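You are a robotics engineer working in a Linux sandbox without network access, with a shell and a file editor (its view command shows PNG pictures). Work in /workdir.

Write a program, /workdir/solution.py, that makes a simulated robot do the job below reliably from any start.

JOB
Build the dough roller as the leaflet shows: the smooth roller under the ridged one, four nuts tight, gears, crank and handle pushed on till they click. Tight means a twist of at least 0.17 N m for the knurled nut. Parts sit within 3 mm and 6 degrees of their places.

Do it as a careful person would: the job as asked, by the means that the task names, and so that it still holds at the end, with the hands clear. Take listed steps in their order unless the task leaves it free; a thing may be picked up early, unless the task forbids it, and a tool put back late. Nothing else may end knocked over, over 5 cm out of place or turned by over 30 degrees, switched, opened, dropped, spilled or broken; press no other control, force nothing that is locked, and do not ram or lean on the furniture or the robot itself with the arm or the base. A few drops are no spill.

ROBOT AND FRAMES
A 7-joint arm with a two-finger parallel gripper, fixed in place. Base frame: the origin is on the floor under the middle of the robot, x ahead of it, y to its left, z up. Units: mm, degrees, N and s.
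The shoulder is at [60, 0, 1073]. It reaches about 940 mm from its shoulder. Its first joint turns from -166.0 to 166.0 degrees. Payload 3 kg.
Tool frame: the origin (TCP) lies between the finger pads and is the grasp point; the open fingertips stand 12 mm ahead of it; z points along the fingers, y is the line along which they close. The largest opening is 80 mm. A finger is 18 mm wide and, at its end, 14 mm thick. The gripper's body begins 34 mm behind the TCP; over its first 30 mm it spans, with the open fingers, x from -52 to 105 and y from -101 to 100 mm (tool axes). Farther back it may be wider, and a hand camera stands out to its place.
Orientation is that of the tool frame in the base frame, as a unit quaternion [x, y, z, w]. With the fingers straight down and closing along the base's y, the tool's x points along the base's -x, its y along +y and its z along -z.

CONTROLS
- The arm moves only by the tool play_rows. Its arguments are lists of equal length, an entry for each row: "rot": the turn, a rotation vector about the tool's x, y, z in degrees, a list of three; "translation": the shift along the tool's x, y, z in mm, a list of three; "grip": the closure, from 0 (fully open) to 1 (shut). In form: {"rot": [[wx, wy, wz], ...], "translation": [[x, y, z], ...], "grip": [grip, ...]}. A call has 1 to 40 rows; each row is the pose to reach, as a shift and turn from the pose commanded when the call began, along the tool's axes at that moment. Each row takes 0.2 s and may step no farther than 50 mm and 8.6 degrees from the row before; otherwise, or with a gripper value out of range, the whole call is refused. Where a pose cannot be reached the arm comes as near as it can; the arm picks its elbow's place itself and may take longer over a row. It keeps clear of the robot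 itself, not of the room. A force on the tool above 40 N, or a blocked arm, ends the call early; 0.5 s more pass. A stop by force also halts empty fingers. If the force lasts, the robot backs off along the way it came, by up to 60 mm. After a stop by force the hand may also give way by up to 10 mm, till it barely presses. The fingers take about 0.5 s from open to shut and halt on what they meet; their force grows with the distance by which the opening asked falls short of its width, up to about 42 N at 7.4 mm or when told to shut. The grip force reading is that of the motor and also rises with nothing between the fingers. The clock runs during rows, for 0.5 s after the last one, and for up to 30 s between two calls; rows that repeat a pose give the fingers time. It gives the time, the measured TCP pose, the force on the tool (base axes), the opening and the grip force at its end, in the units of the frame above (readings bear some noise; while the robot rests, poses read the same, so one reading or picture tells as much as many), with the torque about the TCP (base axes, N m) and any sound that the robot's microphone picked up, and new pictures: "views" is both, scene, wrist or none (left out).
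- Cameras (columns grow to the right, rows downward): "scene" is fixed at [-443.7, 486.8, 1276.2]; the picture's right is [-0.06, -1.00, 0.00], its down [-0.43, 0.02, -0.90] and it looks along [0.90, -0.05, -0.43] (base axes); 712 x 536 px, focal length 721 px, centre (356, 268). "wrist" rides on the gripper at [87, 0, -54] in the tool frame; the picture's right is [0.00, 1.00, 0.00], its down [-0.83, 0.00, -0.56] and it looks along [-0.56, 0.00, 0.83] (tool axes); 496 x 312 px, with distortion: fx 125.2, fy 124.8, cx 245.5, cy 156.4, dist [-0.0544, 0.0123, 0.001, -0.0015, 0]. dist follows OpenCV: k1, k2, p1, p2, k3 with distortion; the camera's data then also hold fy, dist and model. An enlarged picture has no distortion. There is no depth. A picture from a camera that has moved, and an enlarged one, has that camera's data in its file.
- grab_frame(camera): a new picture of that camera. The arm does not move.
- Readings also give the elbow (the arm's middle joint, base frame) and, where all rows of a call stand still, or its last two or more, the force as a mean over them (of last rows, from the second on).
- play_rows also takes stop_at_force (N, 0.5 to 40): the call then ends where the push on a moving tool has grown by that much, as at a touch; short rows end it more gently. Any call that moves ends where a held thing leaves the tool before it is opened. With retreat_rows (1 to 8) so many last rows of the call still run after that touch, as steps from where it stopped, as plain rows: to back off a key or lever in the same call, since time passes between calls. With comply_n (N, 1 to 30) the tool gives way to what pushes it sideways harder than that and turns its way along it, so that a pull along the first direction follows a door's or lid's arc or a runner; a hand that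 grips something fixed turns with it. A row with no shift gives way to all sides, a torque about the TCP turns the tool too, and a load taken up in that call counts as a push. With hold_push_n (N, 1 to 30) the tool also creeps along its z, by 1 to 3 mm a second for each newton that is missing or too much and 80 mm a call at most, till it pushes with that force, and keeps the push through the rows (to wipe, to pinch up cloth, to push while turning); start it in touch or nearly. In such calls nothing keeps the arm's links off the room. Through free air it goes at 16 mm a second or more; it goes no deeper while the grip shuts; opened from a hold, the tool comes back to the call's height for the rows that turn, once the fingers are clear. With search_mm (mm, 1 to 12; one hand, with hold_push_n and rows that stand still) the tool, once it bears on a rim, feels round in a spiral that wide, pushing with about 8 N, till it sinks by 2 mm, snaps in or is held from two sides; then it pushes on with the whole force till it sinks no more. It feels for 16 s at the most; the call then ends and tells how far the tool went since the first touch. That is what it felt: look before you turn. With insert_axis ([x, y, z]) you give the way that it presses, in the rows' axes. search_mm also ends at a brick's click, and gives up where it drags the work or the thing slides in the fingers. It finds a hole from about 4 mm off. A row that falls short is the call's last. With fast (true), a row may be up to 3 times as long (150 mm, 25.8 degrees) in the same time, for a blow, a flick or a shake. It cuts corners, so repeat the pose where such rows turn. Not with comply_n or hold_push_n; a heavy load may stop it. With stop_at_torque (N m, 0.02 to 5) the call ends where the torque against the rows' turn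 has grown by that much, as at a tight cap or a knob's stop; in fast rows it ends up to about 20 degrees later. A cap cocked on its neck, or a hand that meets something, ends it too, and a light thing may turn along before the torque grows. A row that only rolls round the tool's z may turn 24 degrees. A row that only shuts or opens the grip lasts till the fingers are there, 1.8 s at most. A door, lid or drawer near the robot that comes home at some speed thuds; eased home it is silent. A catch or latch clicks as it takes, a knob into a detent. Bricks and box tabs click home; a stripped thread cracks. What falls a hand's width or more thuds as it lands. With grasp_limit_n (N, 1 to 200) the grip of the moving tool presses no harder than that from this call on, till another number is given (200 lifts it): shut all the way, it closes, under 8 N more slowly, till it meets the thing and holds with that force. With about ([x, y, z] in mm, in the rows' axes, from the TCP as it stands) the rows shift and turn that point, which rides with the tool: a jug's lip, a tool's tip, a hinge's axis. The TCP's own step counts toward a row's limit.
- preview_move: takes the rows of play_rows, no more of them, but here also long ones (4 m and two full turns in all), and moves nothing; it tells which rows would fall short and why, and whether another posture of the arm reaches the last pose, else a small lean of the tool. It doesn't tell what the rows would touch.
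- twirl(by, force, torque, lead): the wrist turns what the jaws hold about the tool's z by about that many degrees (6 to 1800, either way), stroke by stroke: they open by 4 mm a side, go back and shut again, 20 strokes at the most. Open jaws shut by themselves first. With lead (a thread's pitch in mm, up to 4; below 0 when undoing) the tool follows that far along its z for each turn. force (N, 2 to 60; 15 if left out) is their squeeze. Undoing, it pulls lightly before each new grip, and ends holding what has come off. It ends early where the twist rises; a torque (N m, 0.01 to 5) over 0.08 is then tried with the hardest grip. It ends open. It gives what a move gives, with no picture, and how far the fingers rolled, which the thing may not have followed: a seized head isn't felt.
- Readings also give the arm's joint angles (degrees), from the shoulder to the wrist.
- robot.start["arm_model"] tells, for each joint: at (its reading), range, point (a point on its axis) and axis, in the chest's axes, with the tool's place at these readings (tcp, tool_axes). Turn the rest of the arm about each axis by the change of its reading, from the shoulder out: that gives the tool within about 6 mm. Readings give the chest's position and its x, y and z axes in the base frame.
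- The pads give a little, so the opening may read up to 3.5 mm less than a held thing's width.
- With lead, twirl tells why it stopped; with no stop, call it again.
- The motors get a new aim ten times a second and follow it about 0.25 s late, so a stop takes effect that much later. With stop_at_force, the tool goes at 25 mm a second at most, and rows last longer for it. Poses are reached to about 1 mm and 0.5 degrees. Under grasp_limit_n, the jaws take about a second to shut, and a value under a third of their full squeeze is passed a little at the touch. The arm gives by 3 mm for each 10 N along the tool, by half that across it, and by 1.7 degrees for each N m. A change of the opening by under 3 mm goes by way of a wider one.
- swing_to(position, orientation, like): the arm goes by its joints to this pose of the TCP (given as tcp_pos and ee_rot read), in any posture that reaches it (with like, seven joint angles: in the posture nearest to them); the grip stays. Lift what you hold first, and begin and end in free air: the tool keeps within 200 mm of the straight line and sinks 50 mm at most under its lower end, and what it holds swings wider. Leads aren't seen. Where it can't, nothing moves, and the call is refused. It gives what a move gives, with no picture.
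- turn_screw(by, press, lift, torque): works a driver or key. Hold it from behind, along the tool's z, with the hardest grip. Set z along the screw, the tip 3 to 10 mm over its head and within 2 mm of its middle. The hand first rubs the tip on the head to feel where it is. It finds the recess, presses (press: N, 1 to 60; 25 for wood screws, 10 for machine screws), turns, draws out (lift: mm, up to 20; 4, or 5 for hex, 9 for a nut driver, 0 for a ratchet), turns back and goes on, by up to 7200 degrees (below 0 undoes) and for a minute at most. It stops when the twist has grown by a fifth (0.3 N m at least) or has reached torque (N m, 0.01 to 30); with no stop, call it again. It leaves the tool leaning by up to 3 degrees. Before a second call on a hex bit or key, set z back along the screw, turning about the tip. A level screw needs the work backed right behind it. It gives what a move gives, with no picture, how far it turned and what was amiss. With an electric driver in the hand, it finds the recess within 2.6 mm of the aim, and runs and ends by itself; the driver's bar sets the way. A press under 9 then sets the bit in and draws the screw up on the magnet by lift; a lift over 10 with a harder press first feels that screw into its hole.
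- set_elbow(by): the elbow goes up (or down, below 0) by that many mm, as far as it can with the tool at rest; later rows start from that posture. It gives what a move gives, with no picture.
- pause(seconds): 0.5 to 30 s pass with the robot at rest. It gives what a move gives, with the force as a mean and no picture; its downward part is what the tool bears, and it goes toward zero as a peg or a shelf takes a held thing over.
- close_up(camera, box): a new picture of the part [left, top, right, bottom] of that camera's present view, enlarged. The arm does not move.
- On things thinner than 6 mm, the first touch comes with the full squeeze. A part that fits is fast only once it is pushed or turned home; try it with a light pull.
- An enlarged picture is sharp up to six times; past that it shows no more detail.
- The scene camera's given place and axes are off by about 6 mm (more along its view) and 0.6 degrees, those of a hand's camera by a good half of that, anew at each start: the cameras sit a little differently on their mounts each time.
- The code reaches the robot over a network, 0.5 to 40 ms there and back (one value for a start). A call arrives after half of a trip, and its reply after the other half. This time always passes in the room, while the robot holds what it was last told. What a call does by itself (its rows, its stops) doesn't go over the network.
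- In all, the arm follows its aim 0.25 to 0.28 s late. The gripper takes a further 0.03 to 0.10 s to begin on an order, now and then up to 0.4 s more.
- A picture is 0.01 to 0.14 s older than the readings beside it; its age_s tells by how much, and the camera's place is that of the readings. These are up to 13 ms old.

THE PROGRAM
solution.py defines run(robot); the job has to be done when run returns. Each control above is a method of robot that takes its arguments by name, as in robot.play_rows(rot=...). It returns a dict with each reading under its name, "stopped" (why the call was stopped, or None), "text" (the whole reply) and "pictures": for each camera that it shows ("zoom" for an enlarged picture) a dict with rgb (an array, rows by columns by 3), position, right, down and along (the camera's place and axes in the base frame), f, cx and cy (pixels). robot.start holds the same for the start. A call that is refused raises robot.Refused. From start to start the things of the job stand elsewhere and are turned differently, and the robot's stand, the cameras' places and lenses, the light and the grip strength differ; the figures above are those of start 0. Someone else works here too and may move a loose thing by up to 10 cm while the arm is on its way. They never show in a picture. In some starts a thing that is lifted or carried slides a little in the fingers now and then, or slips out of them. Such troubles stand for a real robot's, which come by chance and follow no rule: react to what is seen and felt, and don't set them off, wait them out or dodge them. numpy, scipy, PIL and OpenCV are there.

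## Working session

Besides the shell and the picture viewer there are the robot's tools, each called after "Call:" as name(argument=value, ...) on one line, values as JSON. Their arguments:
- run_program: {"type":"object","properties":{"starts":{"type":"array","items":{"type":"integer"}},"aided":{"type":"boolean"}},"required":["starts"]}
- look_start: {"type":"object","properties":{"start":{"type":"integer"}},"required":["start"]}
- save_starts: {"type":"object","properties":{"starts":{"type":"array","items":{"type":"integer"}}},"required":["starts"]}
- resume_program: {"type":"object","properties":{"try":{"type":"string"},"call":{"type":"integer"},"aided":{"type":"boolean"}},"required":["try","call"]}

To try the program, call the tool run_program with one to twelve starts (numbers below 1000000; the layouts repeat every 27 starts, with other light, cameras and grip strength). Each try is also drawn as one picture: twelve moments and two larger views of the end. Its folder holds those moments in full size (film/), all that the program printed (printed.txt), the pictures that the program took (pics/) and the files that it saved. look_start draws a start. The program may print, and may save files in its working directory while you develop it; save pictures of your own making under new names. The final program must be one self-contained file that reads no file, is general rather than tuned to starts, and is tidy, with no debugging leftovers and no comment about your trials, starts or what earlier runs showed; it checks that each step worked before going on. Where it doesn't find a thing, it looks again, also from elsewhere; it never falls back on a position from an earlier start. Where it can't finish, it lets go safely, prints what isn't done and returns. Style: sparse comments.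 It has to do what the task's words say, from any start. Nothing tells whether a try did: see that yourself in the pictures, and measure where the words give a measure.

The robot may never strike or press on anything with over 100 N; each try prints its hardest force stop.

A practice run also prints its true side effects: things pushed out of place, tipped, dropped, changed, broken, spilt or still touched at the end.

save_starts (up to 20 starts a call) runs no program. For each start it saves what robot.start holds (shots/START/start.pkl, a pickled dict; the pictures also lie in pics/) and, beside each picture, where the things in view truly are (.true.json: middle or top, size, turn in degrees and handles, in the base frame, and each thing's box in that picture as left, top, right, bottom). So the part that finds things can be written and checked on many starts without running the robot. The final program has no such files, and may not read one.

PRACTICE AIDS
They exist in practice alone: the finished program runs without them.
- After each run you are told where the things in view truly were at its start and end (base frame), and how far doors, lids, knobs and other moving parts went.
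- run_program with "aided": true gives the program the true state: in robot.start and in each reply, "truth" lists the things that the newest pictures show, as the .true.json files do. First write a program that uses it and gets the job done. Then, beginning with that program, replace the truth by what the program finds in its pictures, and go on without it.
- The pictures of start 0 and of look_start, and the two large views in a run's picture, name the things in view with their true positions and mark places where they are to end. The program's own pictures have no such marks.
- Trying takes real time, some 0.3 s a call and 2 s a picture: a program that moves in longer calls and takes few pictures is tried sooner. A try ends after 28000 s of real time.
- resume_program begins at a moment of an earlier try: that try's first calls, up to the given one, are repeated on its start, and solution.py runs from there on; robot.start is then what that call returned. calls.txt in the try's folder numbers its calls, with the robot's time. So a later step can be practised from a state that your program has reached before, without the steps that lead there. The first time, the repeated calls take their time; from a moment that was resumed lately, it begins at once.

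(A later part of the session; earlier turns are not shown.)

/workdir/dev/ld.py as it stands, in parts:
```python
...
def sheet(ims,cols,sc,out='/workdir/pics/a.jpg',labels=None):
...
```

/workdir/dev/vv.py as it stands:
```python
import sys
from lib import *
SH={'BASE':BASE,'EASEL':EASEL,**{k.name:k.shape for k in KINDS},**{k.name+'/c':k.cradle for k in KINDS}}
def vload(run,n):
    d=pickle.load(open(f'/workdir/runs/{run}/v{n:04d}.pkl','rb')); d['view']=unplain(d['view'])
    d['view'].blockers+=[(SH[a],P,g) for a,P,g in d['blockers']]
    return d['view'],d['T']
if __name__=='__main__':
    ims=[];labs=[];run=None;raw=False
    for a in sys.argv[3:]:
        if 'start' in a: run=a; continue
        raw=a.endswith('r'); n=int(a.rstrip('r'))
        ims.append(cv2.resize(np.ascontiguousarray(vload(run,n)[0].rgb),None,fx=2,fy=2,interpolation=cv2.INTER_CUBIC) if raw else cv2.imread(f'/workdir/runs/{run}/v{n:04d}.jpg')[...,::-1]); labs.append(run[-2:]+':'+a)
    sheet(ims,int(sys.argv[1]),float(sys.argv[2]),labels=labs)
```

```bash
cd /workdir/dev; echo == 4; W=150 ./L 016_start4 | awk '/STEP knurled/{n++} n==4' | grep -vE "^\S+ \S+ \S+ go" | head -16; grep -E "found knurled" ../runs/016_start4/log.txt | head -5; echo == 10; W=170 ./L 016_start10 | awk '/STEP roller crank/{f=1} f' | grep -vE "^\S+ \S+ \S+ go|twin" | head -32;  echo == 11; W=170 ./N 016_start11 | tail -n +19 | head -24
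```

```text
== 4
[390 1280 2611] STEP knurled nut
[390 1280 2638] plan knurled nut False 24.00 [5. 0. 11.] c0.9 tilt15 lean(+0.2 +0.2) spin45 z18 op39 sh0 | c0.9 tilt15 lean(+0.2 +0.2) spin45 z18 op39
[393 1312 2653] look knurled nut 0.70 0.91 moved [12.68 5.77 -11.98] [-0.01 0. -0.04]
[393 1312 2655] TROUBLE the knurled nut cannot be grasped as it seems to lie
[396 1318 2660] found knurled nut 1.60 [453.19 65.85 -5.01] [-0. 0. 1.]
[396 1318 2661] TROUBLE the knurled nut cannot be grasped as it seems to lie
[399 1321 2665] found knurled nut 1.61 [453.09 65.69 -5.01] [-0. 0. 1.]
[399 1321 2667] TROUBLE the knurled nut cannot be grasped as it seems to lie
[402 1325 2671] found knurled nut 1.59 [453.06 65.92 -5.] [-0. 0. 1.]
[402 1325 2672] TROUBLE the knurled nut cannot be grasped as it seems to lie
[405 1329 2676] found knurled nut 1.60 [453.12 65.85 -5.] [-0. 0. 1.]
[405 1329 2678] TROUBLE the knurled nut cannot be grasped as it seems to lie
[408 1333 2682] found knurled nut 1.55 [453.07 65.8 -5.] [-0. 0. 1.]
[408 1333 2684] TROUBLE the knurled nut cannot be grasped as it seems to lie
[411 1336 2688] found knurled nut 1.58 [453.3 65.76 -5.01] [-0. 0. 1.]
[411 1336 2690] TROUBLE the knurled nut cannot be grasped as it seems to lie
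[37 49 200]   found knurled nut 1.57 [ 366.56 -188.63    7.03] [-0. -0.  1.]
[37 49 200]   found knurled nut 1.56 [ 227.16 -101.47    7.03] [-0. -0.  1.]
[37 49 200]   found knurled nut 1.41 [ 204.53 -209.69    7.04] [-0. -0.  1.]
[37 49 200]   found knurled nut 0.94 [440.95  60.03   6.98] [-0.  0.  1.]
[396 1318 2660]   found knurled nut 1.60 [453.19  65.85  -5.01] [-0.  0.  1.]
== 10
[518 1692 3293] STEP roller crank
[518 1692 3303] plan roller crank False 64.30 [21. -20.5 10.] c1.0 tilt16 lean(+0.3 -0.1) spin1 z29 op79 sh0 | c0.8 tilt15 lean(-0.3 -0.0) spin180 z19 op79 sh0 |
[521 1710 3312] look roller crank 0.90 0.64 moved [-0.69 0.3 -0.12] [-0.03 0.01 0.01]
[521 1710 3312] plan roller crank False 64.30 [21. -20.5 10.] c0.6 tilt16 lean(+0.3 -0.1) spin1 z29 op79 sh0 | c0.8 tilt15 lean(-0.3 -0.0) spin180 z19 op79 sh0 |
[524 1716 3315] at grasp [-0.61 0.08 -0.11] [0.2 0.18 0.03] None
[525 1718 3317] gripped 63.50 64.30 [0.25 -0.01 -0.17]
[527 1720 3320] hold roller crank 0.82 [0.03 -0.35 -0.35 0.16 0.11 -0.14] [0.29 0.1 0.22 0.32 0.48 0.31]
[529 1724 3323] TROUBLE the roller crank slipped out
[532 1726 3327] found roller crank 1.04 [354.26 8.98 0.] [1. 0. 0.]
[532 1726 3334] plan roller crank True 64.00 [21. -21. 0.] c2.0 tilt30 lean(+0.5 +0.0) spin1 z21 op79 sh0 | c2.8 tilt61 lean(-0.9 +0.1) spin9 z66 op70 sh0 |
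[534 1738 3342] look roller crank 0.29 0.64 moved [7.34 2.65 0.05] [-0. -0.01 -3.82]
[534 1738 3342] TROUBLE the roller crank is not where it was
[537 1743 3348] found roller crank 1.04 [354.13 8.91 -0.] [1. -0. 0.]
[537 1743 3355] plan roller crank True 64.00 [21. -21. 0.] c2.0 tilt30 lean(+0.5 +0.0) spin1 z21 op79 sh0 | c2.8 tilt61 lean(-0.9 +0.1) spin9 z66 op70 sh0 |
[539 1755 3363] look roller crank 0.29 0.61 moved [6.93 2.3 0.05] [0. -0.01 -3.61]
[539 1755 3363] TROUBLE the roller crank is not where it was
[542 1760 3368] found roller crank 1.04 [354.33 9.11 -0.01] [1. 0. 0.]
[542 1760 3375] plan roller crank True 64.00 [21. -21. 0.] c1.9 tilt30 lean(+0.5 +0.0) spin1 z21 op79 sh0 | c2.8 tilt61 lean(-0.9 +0.1) spin9 z66 op70 sh0 |
[544 1772 3382] look roller crank 0.32 0.77 moved [5.54 1.62 0.05] [-0.01 -0.01 -2.97]
[544 1772 3382] TROUBLE the roller crank is not where it was
[547 1776 3387] found roller crank 1.08 [354.03 9.08 -0.01] [1. -0. 0.]
[547 1776 3396] plan roller crank True 64.00 [21. -21. 0.] c2.1 tilt30 lean(+0.5 +0.0) spin1 z21 op79 sh0 | c2.8 tilt61 lean(-0.9 +0.1) spin9 z66 op70 sh0 |
[549 1790 3404] look roller crank 0.32 0.77 moved [6.97 1.85 0.07] [-0. -0.01 -3.82]
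[549 1790 3404] TROUBLE the roller crank is not where it was
[552 1795 3409] found roller crank 1.09 [354.3 9.13 -0.01] [1. 0. 0.]
[552 1795 3413] plan roller crank True 64.00 [21. -21. 0.] c1.9 tilt30 lean(+0.5 +0.0) spin1 z21 op79 sh0 | c2.8 tilt61 lean(-0.9 +0.1) spin9 z66 op70 sh0 |
[554 1803 3420] look roller crank 0.30 0.84 moved [5.65 2.22 0.05] [0. -0. -1.8]
[554 1803 3420] TROUBLE the roller crank is not where it was
[557 1808 3425] found roller crank 1.07 [353.89 9.17 -0.01] [1. -0. -0.]
[557 1808 3433] plan roller crank True 64.00 [21. -21. -4.] c2.0 tilt30 lean(+0.5 +0.0) spin1 z21 op79 sh0 | c2.7 tilt61 lean(-0.9 +0.1) spin9 z62 op70 sh0 |
[559 1820 3441] look roller crank 0.38 0.77 moved [7.62 -1.16 0.02] [0. 0. -2.06]
[559 1820 3441] TROUBLE the roller crank is not where it was
== 11
[352 942 1952] placed knurled nut 0.99 69 0.84 [0.05 0.43 -0.81] [-1.2 -0.29 0.] [-74.95 27.43 147.19]
[352 942 1953] STEP knurled nut
[355 949 1964] TROUBLE the knurled nut cannot be grasped as it seems to lie
[358 956 1973] TROUBLE the knurled nut cannot be grasped as it seems to lie
[361 961 1982] TROUBLE the knurled nut cannot be grasped as it seems to lie
[364 968 1994] TROUBLE the knurled nut cannot be grasped as it seems to lie
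[381 1000 2031] nut at [0.15 0.02 1.65] [0.13 -0.04 -0.27] [0. 0. 7.48] 
[382 1068 2154] twirl [0.09 -0.55 8.55] [-0.01 0.24 -0.06] 34.90 103.80 roll: 1130.0 | strokes: 7
[383 1068 2156] nut seen 0.93 [75.48 -27.29 147.89] [0.39 0.27 -8.66]
[385 1139 2293] twirl [0.16 -0.06 8.85] [-0.16 0.01 0.12] 34.90 104.40 roll: 1080.0 | strokes: 7
[386 1139 2295] nut seen 0.93 [75.46 -27.16 147.85] [0.3 -0.11 -9.]
[388 1210 2431] twirl [-0.55 0.09 10.95] [0.05 0.28 0.14] 34.90 104.40 roll: 1080.0 | strokes: 7
[389 1210 2432] nut seen 0.91 [75.23 -27.38 148.07] [0.78 -0.46 -10.88]
[391 1281 2539] twirl [-0.12 0.09 9.25] [0.09 -0.19 0.26] 34.90 104.30 roll: 1080.0 | strokes: 7
[392 1281 2541] nut seen 0.92 [75.35 -27.01 147.84] [0.48 -0.09 -9.41]
[394 1352 2641] twirl [-1.25 -0.62 9.75] [0.01 0.12 -0.06] 34.90 104.40 roll: 1080.0 | strokes: 7
[395 1352 2643] nut seen 0.91 [75.43 -27.04 148.12] [1.68 0.58 -9.63]
[397 1422 2736] twirl [0.09 -0.69 12.45] [0.08 -0.06 0.05] 34.60 105.00 roll: 1080.0 | strokes: 7
[398 1422 2737] nut seen 0.91 [75.28 -27.12 147.98] [0.19 0.57 -12.47]
[400 1425 2740] TROUBLE a nut did not get tight
[402 1429 2743] nut seen 0.94 [75.23 -26.86 147.25] [-0.19 -0.39 -46.]
[404 1495 2848] twirl [0.3 -0.76 8.35] [-0.3 0.56 -0.14] 37.20 101.40 roll: 1000.0 | strokes: 7
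[405 1495 2849] nut seen 0.91 [75.5 -27.04 147.87] [0.2 0.73 -8.49]
[407 1566 2951] twirl [0.16 -0.34 8.85] [-0.18 0.32 -0.07] 34.90 101.80 roll: 1080.0 | strokes: 7
```

```bash
cd /workdir/dev; W=190 ./L 016_start11 | awk '/^\[352 /{f=1} /^\[383 /{f=0} f' | cut -c1-190; grep "found knurled" ../runs/016_start11/log.txt | head -4; for r in 4 10 11 13 15 16; do W=120 ./N 016_start$r | grep -E "nut at|searched" | sed "s/^/$r /"; done
```

```text
[352 942 1952] placed knurled nut 0.99 69 0.84 [0.05 0.43 -0.81] [-1.2 -0.29 0.] [-74.95 27.43 147.19]
[352 942 1953] STEP knurled nut
[352 942 1953] plan knurled nut True 24.00 [0. 0. 8.] c1.5 tilt10 lean(-0.2 +0.0) spin15 z19 op39 sh0 | c1.6 tilt0 lean(+0.0 +0.0) spin105 z156 op30 sh0 |
[354 949 1957] go [456.18 3.4 83.47] height 143.47 off (1.45 0.40) [4. 54. -0. 68. 9. 64. 30.] None
[355 949 1960] look knurled nut 0.89 0.88 moved [16.07 5.56 -15.63] [-0.24 -9.79 0.1]
[355 949 1964] TROUBLE the knurled nut cannot be grasped as it seems to lie
[356 956 1968] go [470.37 8.16 260.] height 83.98 off (3.82 0.34) [4. 40. 2. 68. -2. 71. 1.] None
[358 956 1970] found knurled nut 1.59 [469.52 11.44 -5.01] [0. 0. 1.]
[358 956 1973] TROUBLE the knurled nut cannot be grasped as it seems to lie
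[359 961 1975] go [470.1 8.42 260.] height 258.48 off (0.99 0.25) [4. 42. 2. 65. -2. 73. 1.] None
[361 961 1978] found knurled nut 1.59 [469.46 11.29 -5.01] [0. 0. 1.]
[361 961 1982] TROUBLE the knurled nut cannot be grasped as it seems to lie
[362 968 1986] go [469.52 8.01 260.] height 260.00 off (0.78 0.35) [4. 41. 2. 67. -2. 72. 1.] None
[364 968 1989] found knurled nut 1.56 [469.29 11.44 -5.01] [0. 0. 1.]
[364 968 1994] TROUBLE the knurled nut cannot be grasped as it seems to lie
[365 976 1998] go [469.46 7.9 260.] height 260.00 off (0.86 0.25) [4. 42. 2. 66. -2. 73. 1.] None
[367 976 2001] found knurled nut 1.36 [421.93 -119.22 7.] [0. 0. -1.]
[367 976 2001] plan knurled nut True 24.00 [0. 0. 8.] c1.3 tilt0 lean(+0.0 +0.0) spin30 z3 op39 sh0 | c1.6 tilt0 lean(+0.0 +0.0) spin45 z156 op30 sh0 |
[368 979 2003] go [469.3 11.44 67.99] height 67.99 off (1.33 0.42) [6. 55. -1. 71. 1. 54. 20.] None
[369 979 2004] look knurled nut 0.82 0.88 moved [0.47 0.54 0.03] [-0.01 0.01 -0.]
[369 979 2004] plan knurled nut True 24.00 [0. 0. 8.] c1.3 tilt0 lean(-0.0 -0.0) spin30 z3 op39 sh0 | c1.6 tilt0 lean(+0.0 +0.0) spin45 z156 op30 sh0 |
[371 984 2007] at grasp [-0.8 -0.06 -0.44] [-0.04 0.18 -0.03] None
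[372 985 2008] gripped 21.80 24.00 [0.16 0.18 0.05]
[374 987 2012] hold knurled nut 0.99 [-0.67 -0.3 0.09 0.05 1.64 0.01] [0.72 0.16 0.54 0.86 0.86 1.]
[374 987 2012] fit c1.8 tilt0 lean(+0.0 +0.0) spin30 z156 op28 sh0 |
[376 994 2022] go [75. -27. 187.63] height 207.58 off (1.02 0.24) [29. 10. 7. 126. -2. 43. 53.] None
[377 994 2023] hold knurled nut 1.00 [-1.84 -0.06 -0.09 0.01 1.65 -0.] [0.76 0.17 0.56 0.85 0.83 1.]
[378 994 2024] base now 0.83 694 [-0.48 -0. 0.02 0.04] [0.16 0.21 0.2 0.13]
[380 997 2028] before [0.36 0.09 16.65] 0.23 None
[381 1000 2031] nut at [0.15 0.02 1.65] [0.13 -0.04 -0.27] [0. 0. 7.48] 
[382 1068 2154] twirl [0.09 -0.55 8.55] [-0.01 0.24 -0.06] 34.90 103.80 fingers rolled: 1130.0 | strokes: 7
[38 49 198]   found knurled nut 1.58 [365.63  91.26   6.97] [-0.  0.  1.]
[38 49 198]   found knurled nut 1.56 [470.37  11.65  -4.97] [-0.  0.  1.]
[38 49 198]   found knurled nut 1.55 [137.64 -35.76   7.01] [0. 0. 1.]
[38 49 198]   found knurled nut 1.15 [454.02   6.46  10.66] [-0.14 -0.1   0.99]
4 [288 539 1075] nut at [0.52 0.63 5.6] [0.57 -0.42 -0.6] [0. 0. 7.34] TOUCH
4 [352 934 1951] nut at [-1.06 0.84 4.83] [-0.42 1.13 -0.] [0. 0. 7.68] TOUCH
4 [378 1113 2302] nut at [-0.99 -0.66 12.4] [-0.28 0.14 0.4] [0. 0. 9.08] TOUCH
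4 [379 1116 2312] nut searched [0.51 0.12 5.2] [0.5 -0.14 3.14] went: [1.5, -0.4, -7.2] | SANK
10 [365 748 1462] nut at [0.85 0.42 5.15] [0.07 0.64 -0.3] [0. 0. 8.08] TOUCH
10 [412 1037 2213] nut at [0.5 -0.41 12.08] [-0.28 -0.57 -0.4] [0. 0. 7.73] TOUCH
10 [413 1040 2223] nut searched [0.01 -0.77 5.68] [-1.64 -0.69 2.38] went: [-0.8, 0.1, -6.5] | SANK
10 [439 1230 2581] nut at [0.06 0.23 4.87] [-0.21 0.5 0.3] [0. 0. 9.04] TOUCH
10 [465 1425 2890] nut at [0.42 -0.31 5.48] [-0.78 0.78 -0.5] [0. 0. 7.63] TOUCH
11 [315 594 1210] nut at [-0.65 -0.16 5.24] [-0.57 0.71 1.] [0. 0. 9.3] TOUCH
11 [341 786 1635] nut at [-0.43 0.37 5.08] [0.35 -0.64 0.] [0. 0. 7.77] TOUCH
11 [381 1000 2031] nut at [0.15 0.02 1.65] [0.13 -0.04 -0.27] [0. 0. 7.48] 
13 [331 639 1252] nut at [0.34 -1.08 12.35] [0.35 -1.2 -0.1] [0. 0. 8.88] TOUCH
13 [332 642 1266] nut searched [-0.72 0.41 5.45] [-0.81 -0.42 2.8] went: [0.0, 1.7, -7.1] | SANK
13 [358 839 1714] nut at [-0.44 0.6 4.94] [-1.06 0.07 0.] [0. 0. 9.35] TOUCH
13 [386 1046 2139] nut at [0.33 0.62 5.11] [-0.64 -0.35 0.4] [0. 0. 9.1] TOUCH
13 [433 1274 2532] nut at [-0.14 0.67 5.56] [-0.28 0.28 0.2] [0. 0. 8.46] TOUCH
15 [350 706 1354] nut at [0.23 0.44 5.53] [0.42 -0.14 -0.5] [0. 0. 9.16] TOUCH
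15 [381 905 1839] nut at [0.02 0.65 5.52] [-0.14 -0.28 0.6] [0. 0. 9.45] TOUCH
15 [409 1150 2352] nut at [0.2 -0.09 5.35] [0.78 -0.49 0.1] [0. 0. 8.48] TOUCH
15 [441 1383 2722] nut at [0.03 0.16 4.62] [0.42 0.14 0.6] [0. 0. 8.57] TOUCH
16 [304 552 1051] nut at [-0.24 0.73 8.83] [0.1 0.7 -0.4] [0. 0. 9.87] TOUCH
16 [305 558 1077] nut searched [-0.54 1.03 5.13] [-0.16 1.7 3.96] went: [0.0, -0.2, -0.1] | SANK
16 [331 738 1529] nut at [-0.06 0.24 5.05] [0.8 0.8 -0.3] [0. 0. 8.64] TOUCH
16 [357 938 1926] nut at [0.52 0.29 4.89] [0.5 -0.1 -0.7] [0. 0. 8.52] TOUCH
16 [384 1149 2347] nut at [-0.05 0.78 5.47] [-0.3 1.3 -3.1] [0. 0. 9.87] TOUCH
```

```bash
cd /workdir/dev; grep -i heard ../runs/016_start11/texts.txt | sort | uniq -c; grep -A14 -E "^#(380|381) " ../runs/016_start11/texts.txt | grep -vE "chest|elbow|ee_rot" | cut -c1-200; ls ../runs/016_start11/ | grep -v "^v0" | tr '\n' ' '; python - <<'E'
from vv import *
ims=[cv2.imread('/workdir/shots/11/pics/000_scene.png')[...,::-1]]
ims[0]=cv2.resize(ims[0][150:480,100:700],(992,624),interpolation=cv2.INTER_CUBIC)
for n in (369,377,383): ims.append(cv2.resize(np.ascontiguousarray(vload('016_start11',n)[0].rgb),(992,624),interpolation=cv2.INTER_CUBIC))
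sheet(ims,2,0.75,labels=['scene','369','377','383'])
E
```

```text
#380 play_rows {'rot': (4, [-0.05, -0.11, 0.19]), 'translation': (4, [0.39, 0.29, 6.65]), 'grip': (4, 1.0), 'stop_at_force': 6}
time_s: 997.2
tcp_pos: [502.2, 325.1, 924.4]
wrist_force: [-0.5, -0.3, -0.3]
mean force: [0.15, 0.22, -0.51]
moment: [0.02, 0.0, 0.01]
grip_width: 21.8
grip_force: 38.1
joint angles: [29.0, 11.9, 7.4, 126.8, -2.2, 41.4, 52.7]
joints allow a turn about the tool's z of: [70.0, -270.0]
#381 play_rows {'rot': (9, [-0.05, -0.11, 0.19]), 'translation': (9, [0.33, 0.11, 13.65]), 'grip': (9, 1.0), 'stop_at_force': 4}
time_s: 999.5
tcp_pos: [502.0, 325.2, 909.4]
wrist_force: [0.6, 0.9, -1.4]
mean force: [0.06, -0.12, -0.27]
moment: [-0.01, 0.01, 0.01]
grip_width: 21.8
grip_force: 37.8
joint angles: [29.1, 13.6, 7.2, 127.2, -2.5, 39.5, 53.4]
joints allow a turn about the tool's z of: [70.0, -300.0]
#382 twirl {'by': 1800, 'lead': 1.0, 'torque': 0.25}
calls.txt film film.png log.txt pics printed.txt round259.pkl round358.pkl round361.pkl round364.pkl round367.pkl solution.py survey.pkl texts.txt 
```

View /workdir/pics/a.jpg

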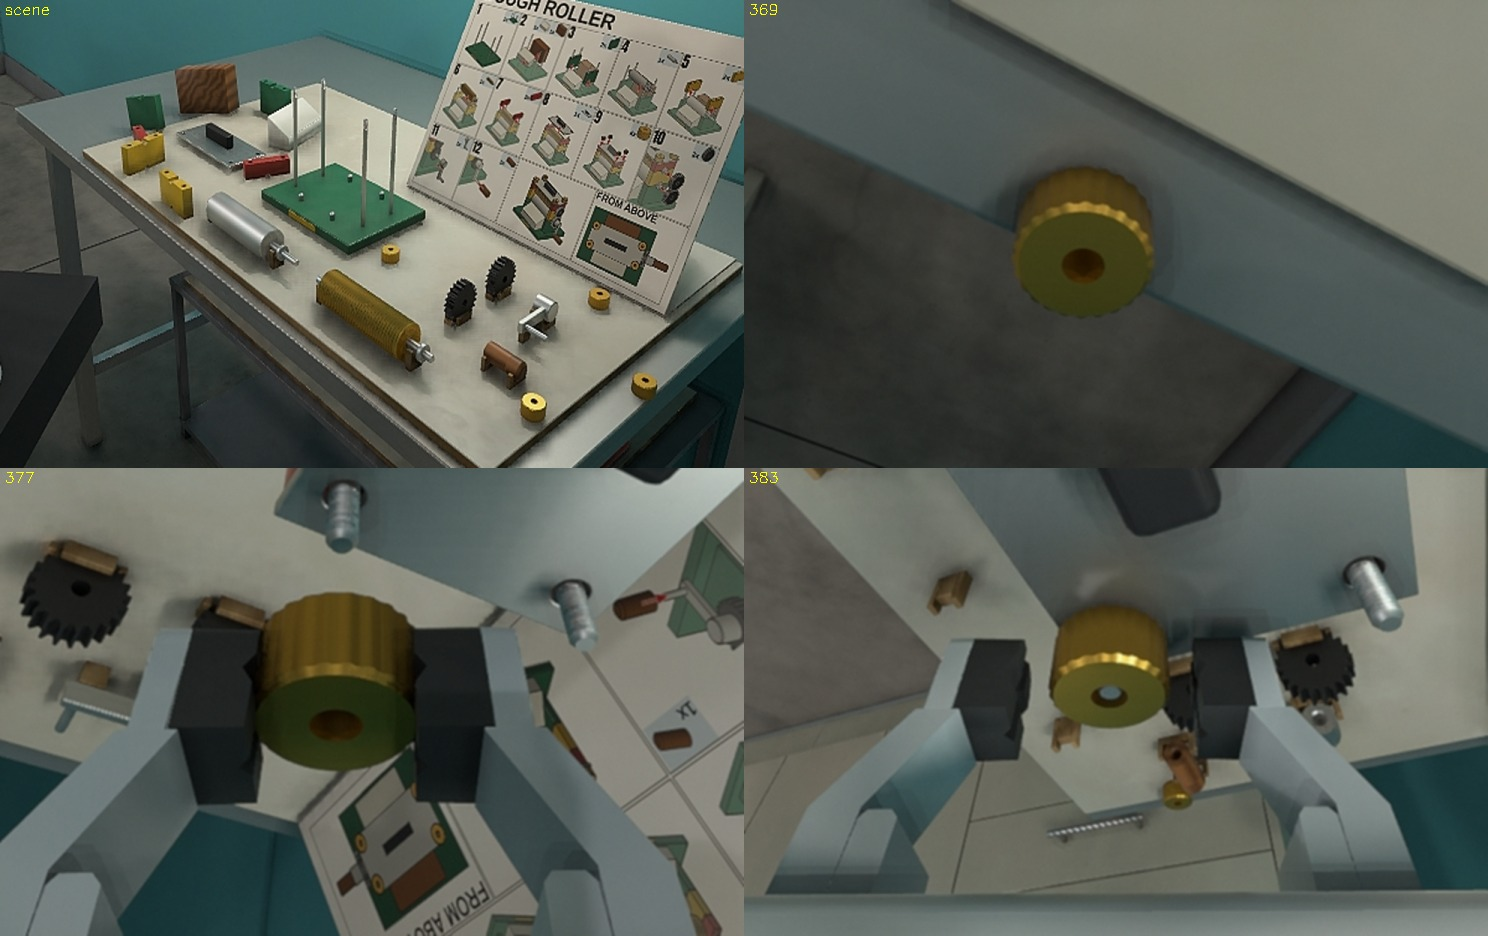

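```bash
cd /workdir/dev; wc -l src/*; cat src/h_world.py
```

```text
    88 src/a_geom.py
   141 src/b_shape.py
   166 src/c_parts.py
   164 src/d_view.py
   226 src/e_search.py
   230 src/f_arm.py
   109 src/g_survey.py
   233 src/h_world.py
   280 src/i_plan.py
   281 src/j_job.py
   338 src/k_build.py
  2256 total
# ---------------------------------------------------------------- what stands where


class Thing:
    def __init__(self, kind, T, built=False):
        self.kind, self.shape, self.built = kind, kind.shape, built
        self.failed, self.free, self.tight = [], False, False
        self.put(T)

    def put(self, T):
        """Takes a new pose; a round part's turn about its axis is set level."""
        axis = self.kind.axis
        if axis is not None:
            way = T[:3, :3] @ axis
            facing = turn(Z, heading(way)) if abs(way[2]) < 0.9 else np.eye(3)
            T = pose(T[:3, 3], align(facing @ axis, way) @ facing)
        self.T = T

    @property
    def middle(self):
        return apply(self.T, self.shape.middle)

    @property
    def corners(self):
        return apply(self.T, self.shape.corners)


def floor_at(points, margin=2.0):
    on_board = ((points[..., :2] > BOARD[0] - margin) & (points[..., :2] < BOARD[1] + margin)).all(-1)
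    return np.where(on_board, 0.0, TABLE)


def gaps(points, poses, lo, hi):
    """For each pose, the least distance from the points to boxes that ride with it."""
    least = np.full(len(poses), 99.0)
    lo, hi = (np.broadcast_to(a, (len(poses),) + a.shape[-2:]).astype(np.float32) for a in (lo, hi))
    middle, half = (lo + hi) / 2, (hi - lo) / 2
    for i in np.array_split(np.arange(len(poses)), len(poses) // 60 + 1) if len(poses) else ():
        corners = box_corners(poses[i], lo[i], hi[i]).reshape(-1, 3)
        near = points[((points > corners.min(0) - 30) & (points < corners.max(0) + 30)).all(1)]
        if len(near):
            q = (poses[i, :3, :3].transpose(0, 2, 1) @ (near.T - poses[i, :3, 3:])).astype(np.float32)
            for b in range(lo.shape[1]):
                d = np.abs(q - middle[i, b, :, None]) - half[i, b, :, None]
                least[i] = np.minimum(least[i], np.maximum(np.maximum(d[:, 0], d[:, 1]), d[:, 2]).min(1))
    return np.minimum(least, 30)


def box_corners(poses, lo, hi):
    pick = np.array(list(itertools.product((False, True), repeat=3)))
    corners = np.where(pick, hi[..., None, :], lo[..., None, :]).reshape(len(poses), 8 * lo.shape[-2], 3)
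    return corners @ poses[:, :3, :3].transpose(0, 2, 1) + poses[:, None, :3, 3]


def jaw_boxes(inner, outer):
    """The hand's boxes, with the fingers anywhere between two openings."""
    inner, outer = np.broadcast_arrays(np.atleast_1d(inner) / 2, np.atleast_1d(outer) / 2)
    lo, hi = (np.tile(corner, (len(inner), 1, 1)) for corner in hand_boxes(0).transpose(1, 0, 2))
    lo[:, [0, 2], 1] += inner[:, None]
    hi[:, [0, 2], 1] += outer[:, None]
    lo[:, [1, 3], 1] -= outer[:, None]
    hi[:, [1, 3], 1] -= inner[:, None]
    return lo, hi


class World:
    def __init__(self):
        self.base = np.eye(4)
        self.things = []
        self.cradles = []
        self.unknown = []

    def bodies(self, *without):
        return ([(BASE, self.base)] * (BASE not in without) + [(EASEL, np.eye(4))] + [(kind.cradle, T) for kind, T in self.cradles]
                + [(t.shape, t.T) for t in self.things if t not in without])

    def points(self, *without):
        return np.vstack([apply(T, shape.skin) for shape, T in self.bodies(*without) + [(CLUTTER, T) for T in self.unknown]])

    def loose(self, kind=None):
        return [t for t in self.things if not t.built and kind in (None, t.kind)]

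    def built(self, kind=None):
        return [t for t in self.things if t.built and kind in (None, t.kind)]

    def missing(self, kind):
        return kind.count - len(self.loose(kind)) - len(self.built(kind))

    def fixed(self):
        return [t for t in self.built() if t.kind not in (CRANK, HANDLE)]

    def work(self):
        """The base and the parts fixed on it, as one shape."""
        return joined([(BASE, np.eye(4))] + [(t.shape, inv(self.base) @ t.T) for t in self.fixed()])

    def move_base(self, T):
        D = T @ inv(self.base)
        self.base = T
        for thing in self.built():
            thing.T = D @ thing.T

    def note_cradle(self, thing):
        kind, T = thing.kind, thing.T
        if kind.cradle and abs(T[2, 3] + kind.cradle.lo[2]) < 3.5 and abs(T[2, 0]) < 0.08:
            self.cradles = [(k, P) for k, P in self.cradles if k is not kind or norm(P[:3, 3] - T[:3, 3]) > 30]
            self.cradles.append((kind, pose((*T[:2, 3], -kind.cradle.lo[2]), turn(Z, heading(T[:3, 0])))))

    def clashes(self, kind, T):
        paint = apply(T, kind.paint)
        return any(shape.holds(apply(inv(P), paint), 1.0).mean() > 0.15 for shape, P in self.bodies() if shape is not kind.cradle)


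def hand_room(points, poses, inner, outer):
    """The hand's least distance from the points and the work surface."""
    lo, hi = (np.broadcast_to(a, (len(poses),) + a.shape[1:]) for a in jaw_boxes(inner, outer))
    corners = box_corners(poses, lo, hi)
    room = (corners[..., 2] - floor_at(corners)).min(1) + 0.5
    for part in (slice(0, 4), slice(4, None)):
        i = np.flatnonzero(room > 0)
        room[i] = np.minimum(room[i], gaps(points, poses[i], lo[i, part], hi[i, part]))
    return room


def load_room(points, poses, shape):
    """The least distance of a carried shape at these poses from the points."""
    return gaps(points, poses, np.array([h.min(0) for h in shape.hulls]), np.array([h.max(0) for h in shape.hulls]))


def arm_room(points, joints):
    """The least distance of the wrist and forearm from the points and the work surface."""
    centres = np.stack([joints[:, 5] + k * (joints[:, 3] - joints[:, 5]) for k in (0, 0.25, 0.5)], 1)
    high = points[points[:, 2] > 30][::3]
    return np.minimum(cKDTree(high).query(centres)[0], centres[..., 2]).min(1) - 75


def at_rest(kind, T, eye):
    """The poses near T, along the line of sight, in which the part lies level on the board, the table or its cradle."""
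    ups = [S[:3, :3] @ up for up, _, _ in kind.rests for S in kind.symmetry] + kind.lies
    if kind.axis is not None:
        level = T[2, :3] - (T[2, :3] @ kind.axis) * kind.axis
        ups = [kind.axis, -kind.axis] + ([unit(level)] if norm(level) > 0.5 else [])
    ups = np.unique(np.round(ups, 6) + 0.0, axis=0)
    leans = np.array([angle(T[2, :3], up) for up in ups])
    sight, poses = T[:3, 3] - eye, []
    for up in ups[leans < min(leans.min() + 7, 40)]:
        R = align(T[:3, :3] @ up, Z) @ T[:3, :3]
        drop = -(kind.shape.corners @ R[2]).min()
        heights = {drop + float(floor_at(T[:3, 3], margin)) for margin in (-10, 10)}
        if kind.cradle and abs(up[0]) < 0.1 and (kind.axis is not None or up[2] > 0.999):
            heights.add(-kind.cradle.lo[2])
        poses += [pose(eye + sight * (z - eye[2]) / sight[2], R) for z in heights if abs(z - T[2, 3]) < 7 + 0.07 * norm(sight)]
    return [P for P in poses if clearance(kind, P, -4).min() > -4]


def clearance(kind, T, margin=0.0):
    skin = apply(T, kind.shape.skin)
    return skin[:, 2] - floor_at(skin, margin)


def refine(views, kind, T, reaches=(3, 2, 1.5, 1, 0.7), tries=0):
    """The best fit near T; lying level counts for more than leaning on the board's edge, and that for more than any other pose."""
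    free = fit_pose(views, kind.shape, T, (5, 5, 4, 4, 4, 5), reaches=reaches, tries=tries)
    eye = min(views, key=lambda v: angle(v.T[:3, 2], free.T[:3, 3] - v.eye)).eye
    level = [fit_pose(views, kind.shape, P, (3, 3, 0.3, 0.2, 0.2, 5), reaches=reaches[-4:]) for P in at_rest(kind, free.T, eye)]
    on_edge = np.ptp(floor_at(apply(free.T, kind.shape.corners))) > 0
    doubt = (0.04 if on_edge else 0.14) + 0.02 * min(abs(clearance(kind, free.T).min()), 5)
    return max(level + [free], key=lambda f: f.share - doubt * (f is free) - 0.006 * min(abs(f.T[2, 3] - T[2, 3]), 6))


def evidence(views, shape, T, rival):
    """Edges found less edges missed, among those that the rival pose would not have."""
    total = 0.0
    others = cKDTree(apply(rival, shape.rows[:, :3]))
    for view in views:
        M = view.to_camera @ T
        points, uv, normals, weights = seen_edges(view, shape, M)
        own = (others.query(apply(T, points))[0] > 2.2) & (cKDTree(shape.rows[:, :3]).query(points)[0] < 0.01) if len(points) else []
        if np.any(own):
            scale = view.focal[0] / norm(M[:3, 3])
            offset, contrast = view.find_edges(uv[own], normals[own], max(1.5, 0.8 * scale))
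            hit = np.clip((contrast - 1) / 5, 0, 1) * (np.abs(offset) < max(1.2, 0.7 * scale))
            total += min(1.0, scale / 2) * (weights[own] * (hit - 0.4)).sum()
    return total


def right_way_round(views, kind, T, trust=0.0):
    for twin in kind.twins:
        rival = T @ twin
        lead = evidence(views, kind.shape, T, rival) - evidence(views, kind.shape, rival, T) + 0.7 * (T[2, 2] - rival[2, 2]) * (kind.axis is None)
        note('  twin', kind.name, lead, T[2, 2])  # dev
        if lead + trust < 0:
            T = rival
    return T


def agreement(views, kind, T):
    return match(views, kind, T[None, :3, :3], T[None, :3, 3])[0]


def locate(views, kind, spots, rests, heights, world):
    """Poses of the missing parts of a kind, which clash with nothing known."""
    found = []
    for T in search(views, kind, spots, rests, heights):
        if not world.clashes(kind, T):
            fit = refine(views, kind, T, (3, 2, 1.5, 1))
            agreed = agreement(views, kind, fit.T)
            if fit.share > (0.38 if agreed > 0.3 else 0.45) and agreed > 0.22 and clearance(kind, fit.T, -8).min() > -4:
                found.append((fit.share + agreed, fit.T))
    chosen = []
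    for merit, T in sorted(found, key=lambda f: -f[0]):
        paint = apply(T, kind.paint)
        if len(chosen) < world.missing(kind) and not any(kind.shape.holds(apply(inv(P), paint), 2.0).any() for P in chosen):
            note('  found', kind.name, merit, T[:3, 3], T[2, :3])  # dev
            chosen.append(right_way_round(views, kind, T))
    return chosen


def update(world, views, spots, heights=(0, -10), thorough=False):
    """Strikes out the loose parts that these views do not show where they were, and looks for the missing ones."""
    for thing in world.loose():
        paint = apply(thing.T, thing.kind.paint)
        clear = [v for v in views if in_view(v, paint)[1].all() and
                 not any(shape.hides(apply(inv(T), v.eye), apply(inv(T), paint)).mean() > 0.3 for shape, T in world.bodies(thing))]
        if clear and agreement(clear, thing.kind, thing.T) < 0.1:
            note('  gone', thing.kind.name, thing.T[:3, 3], agreement(clear, thing.kind, thing.T))  # dev
            world.things.remove(thing)
    world.unknown = []
    for kind in KINDS:
        if world.missing(kind):
            for T in locate(views, kind, spots, kind.rests if thorough else kind.usual, heights, world):
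                world.things.append(Thing(kind, T))
                if not thorough:
                    world.note_cradle(world.things[-1])
```

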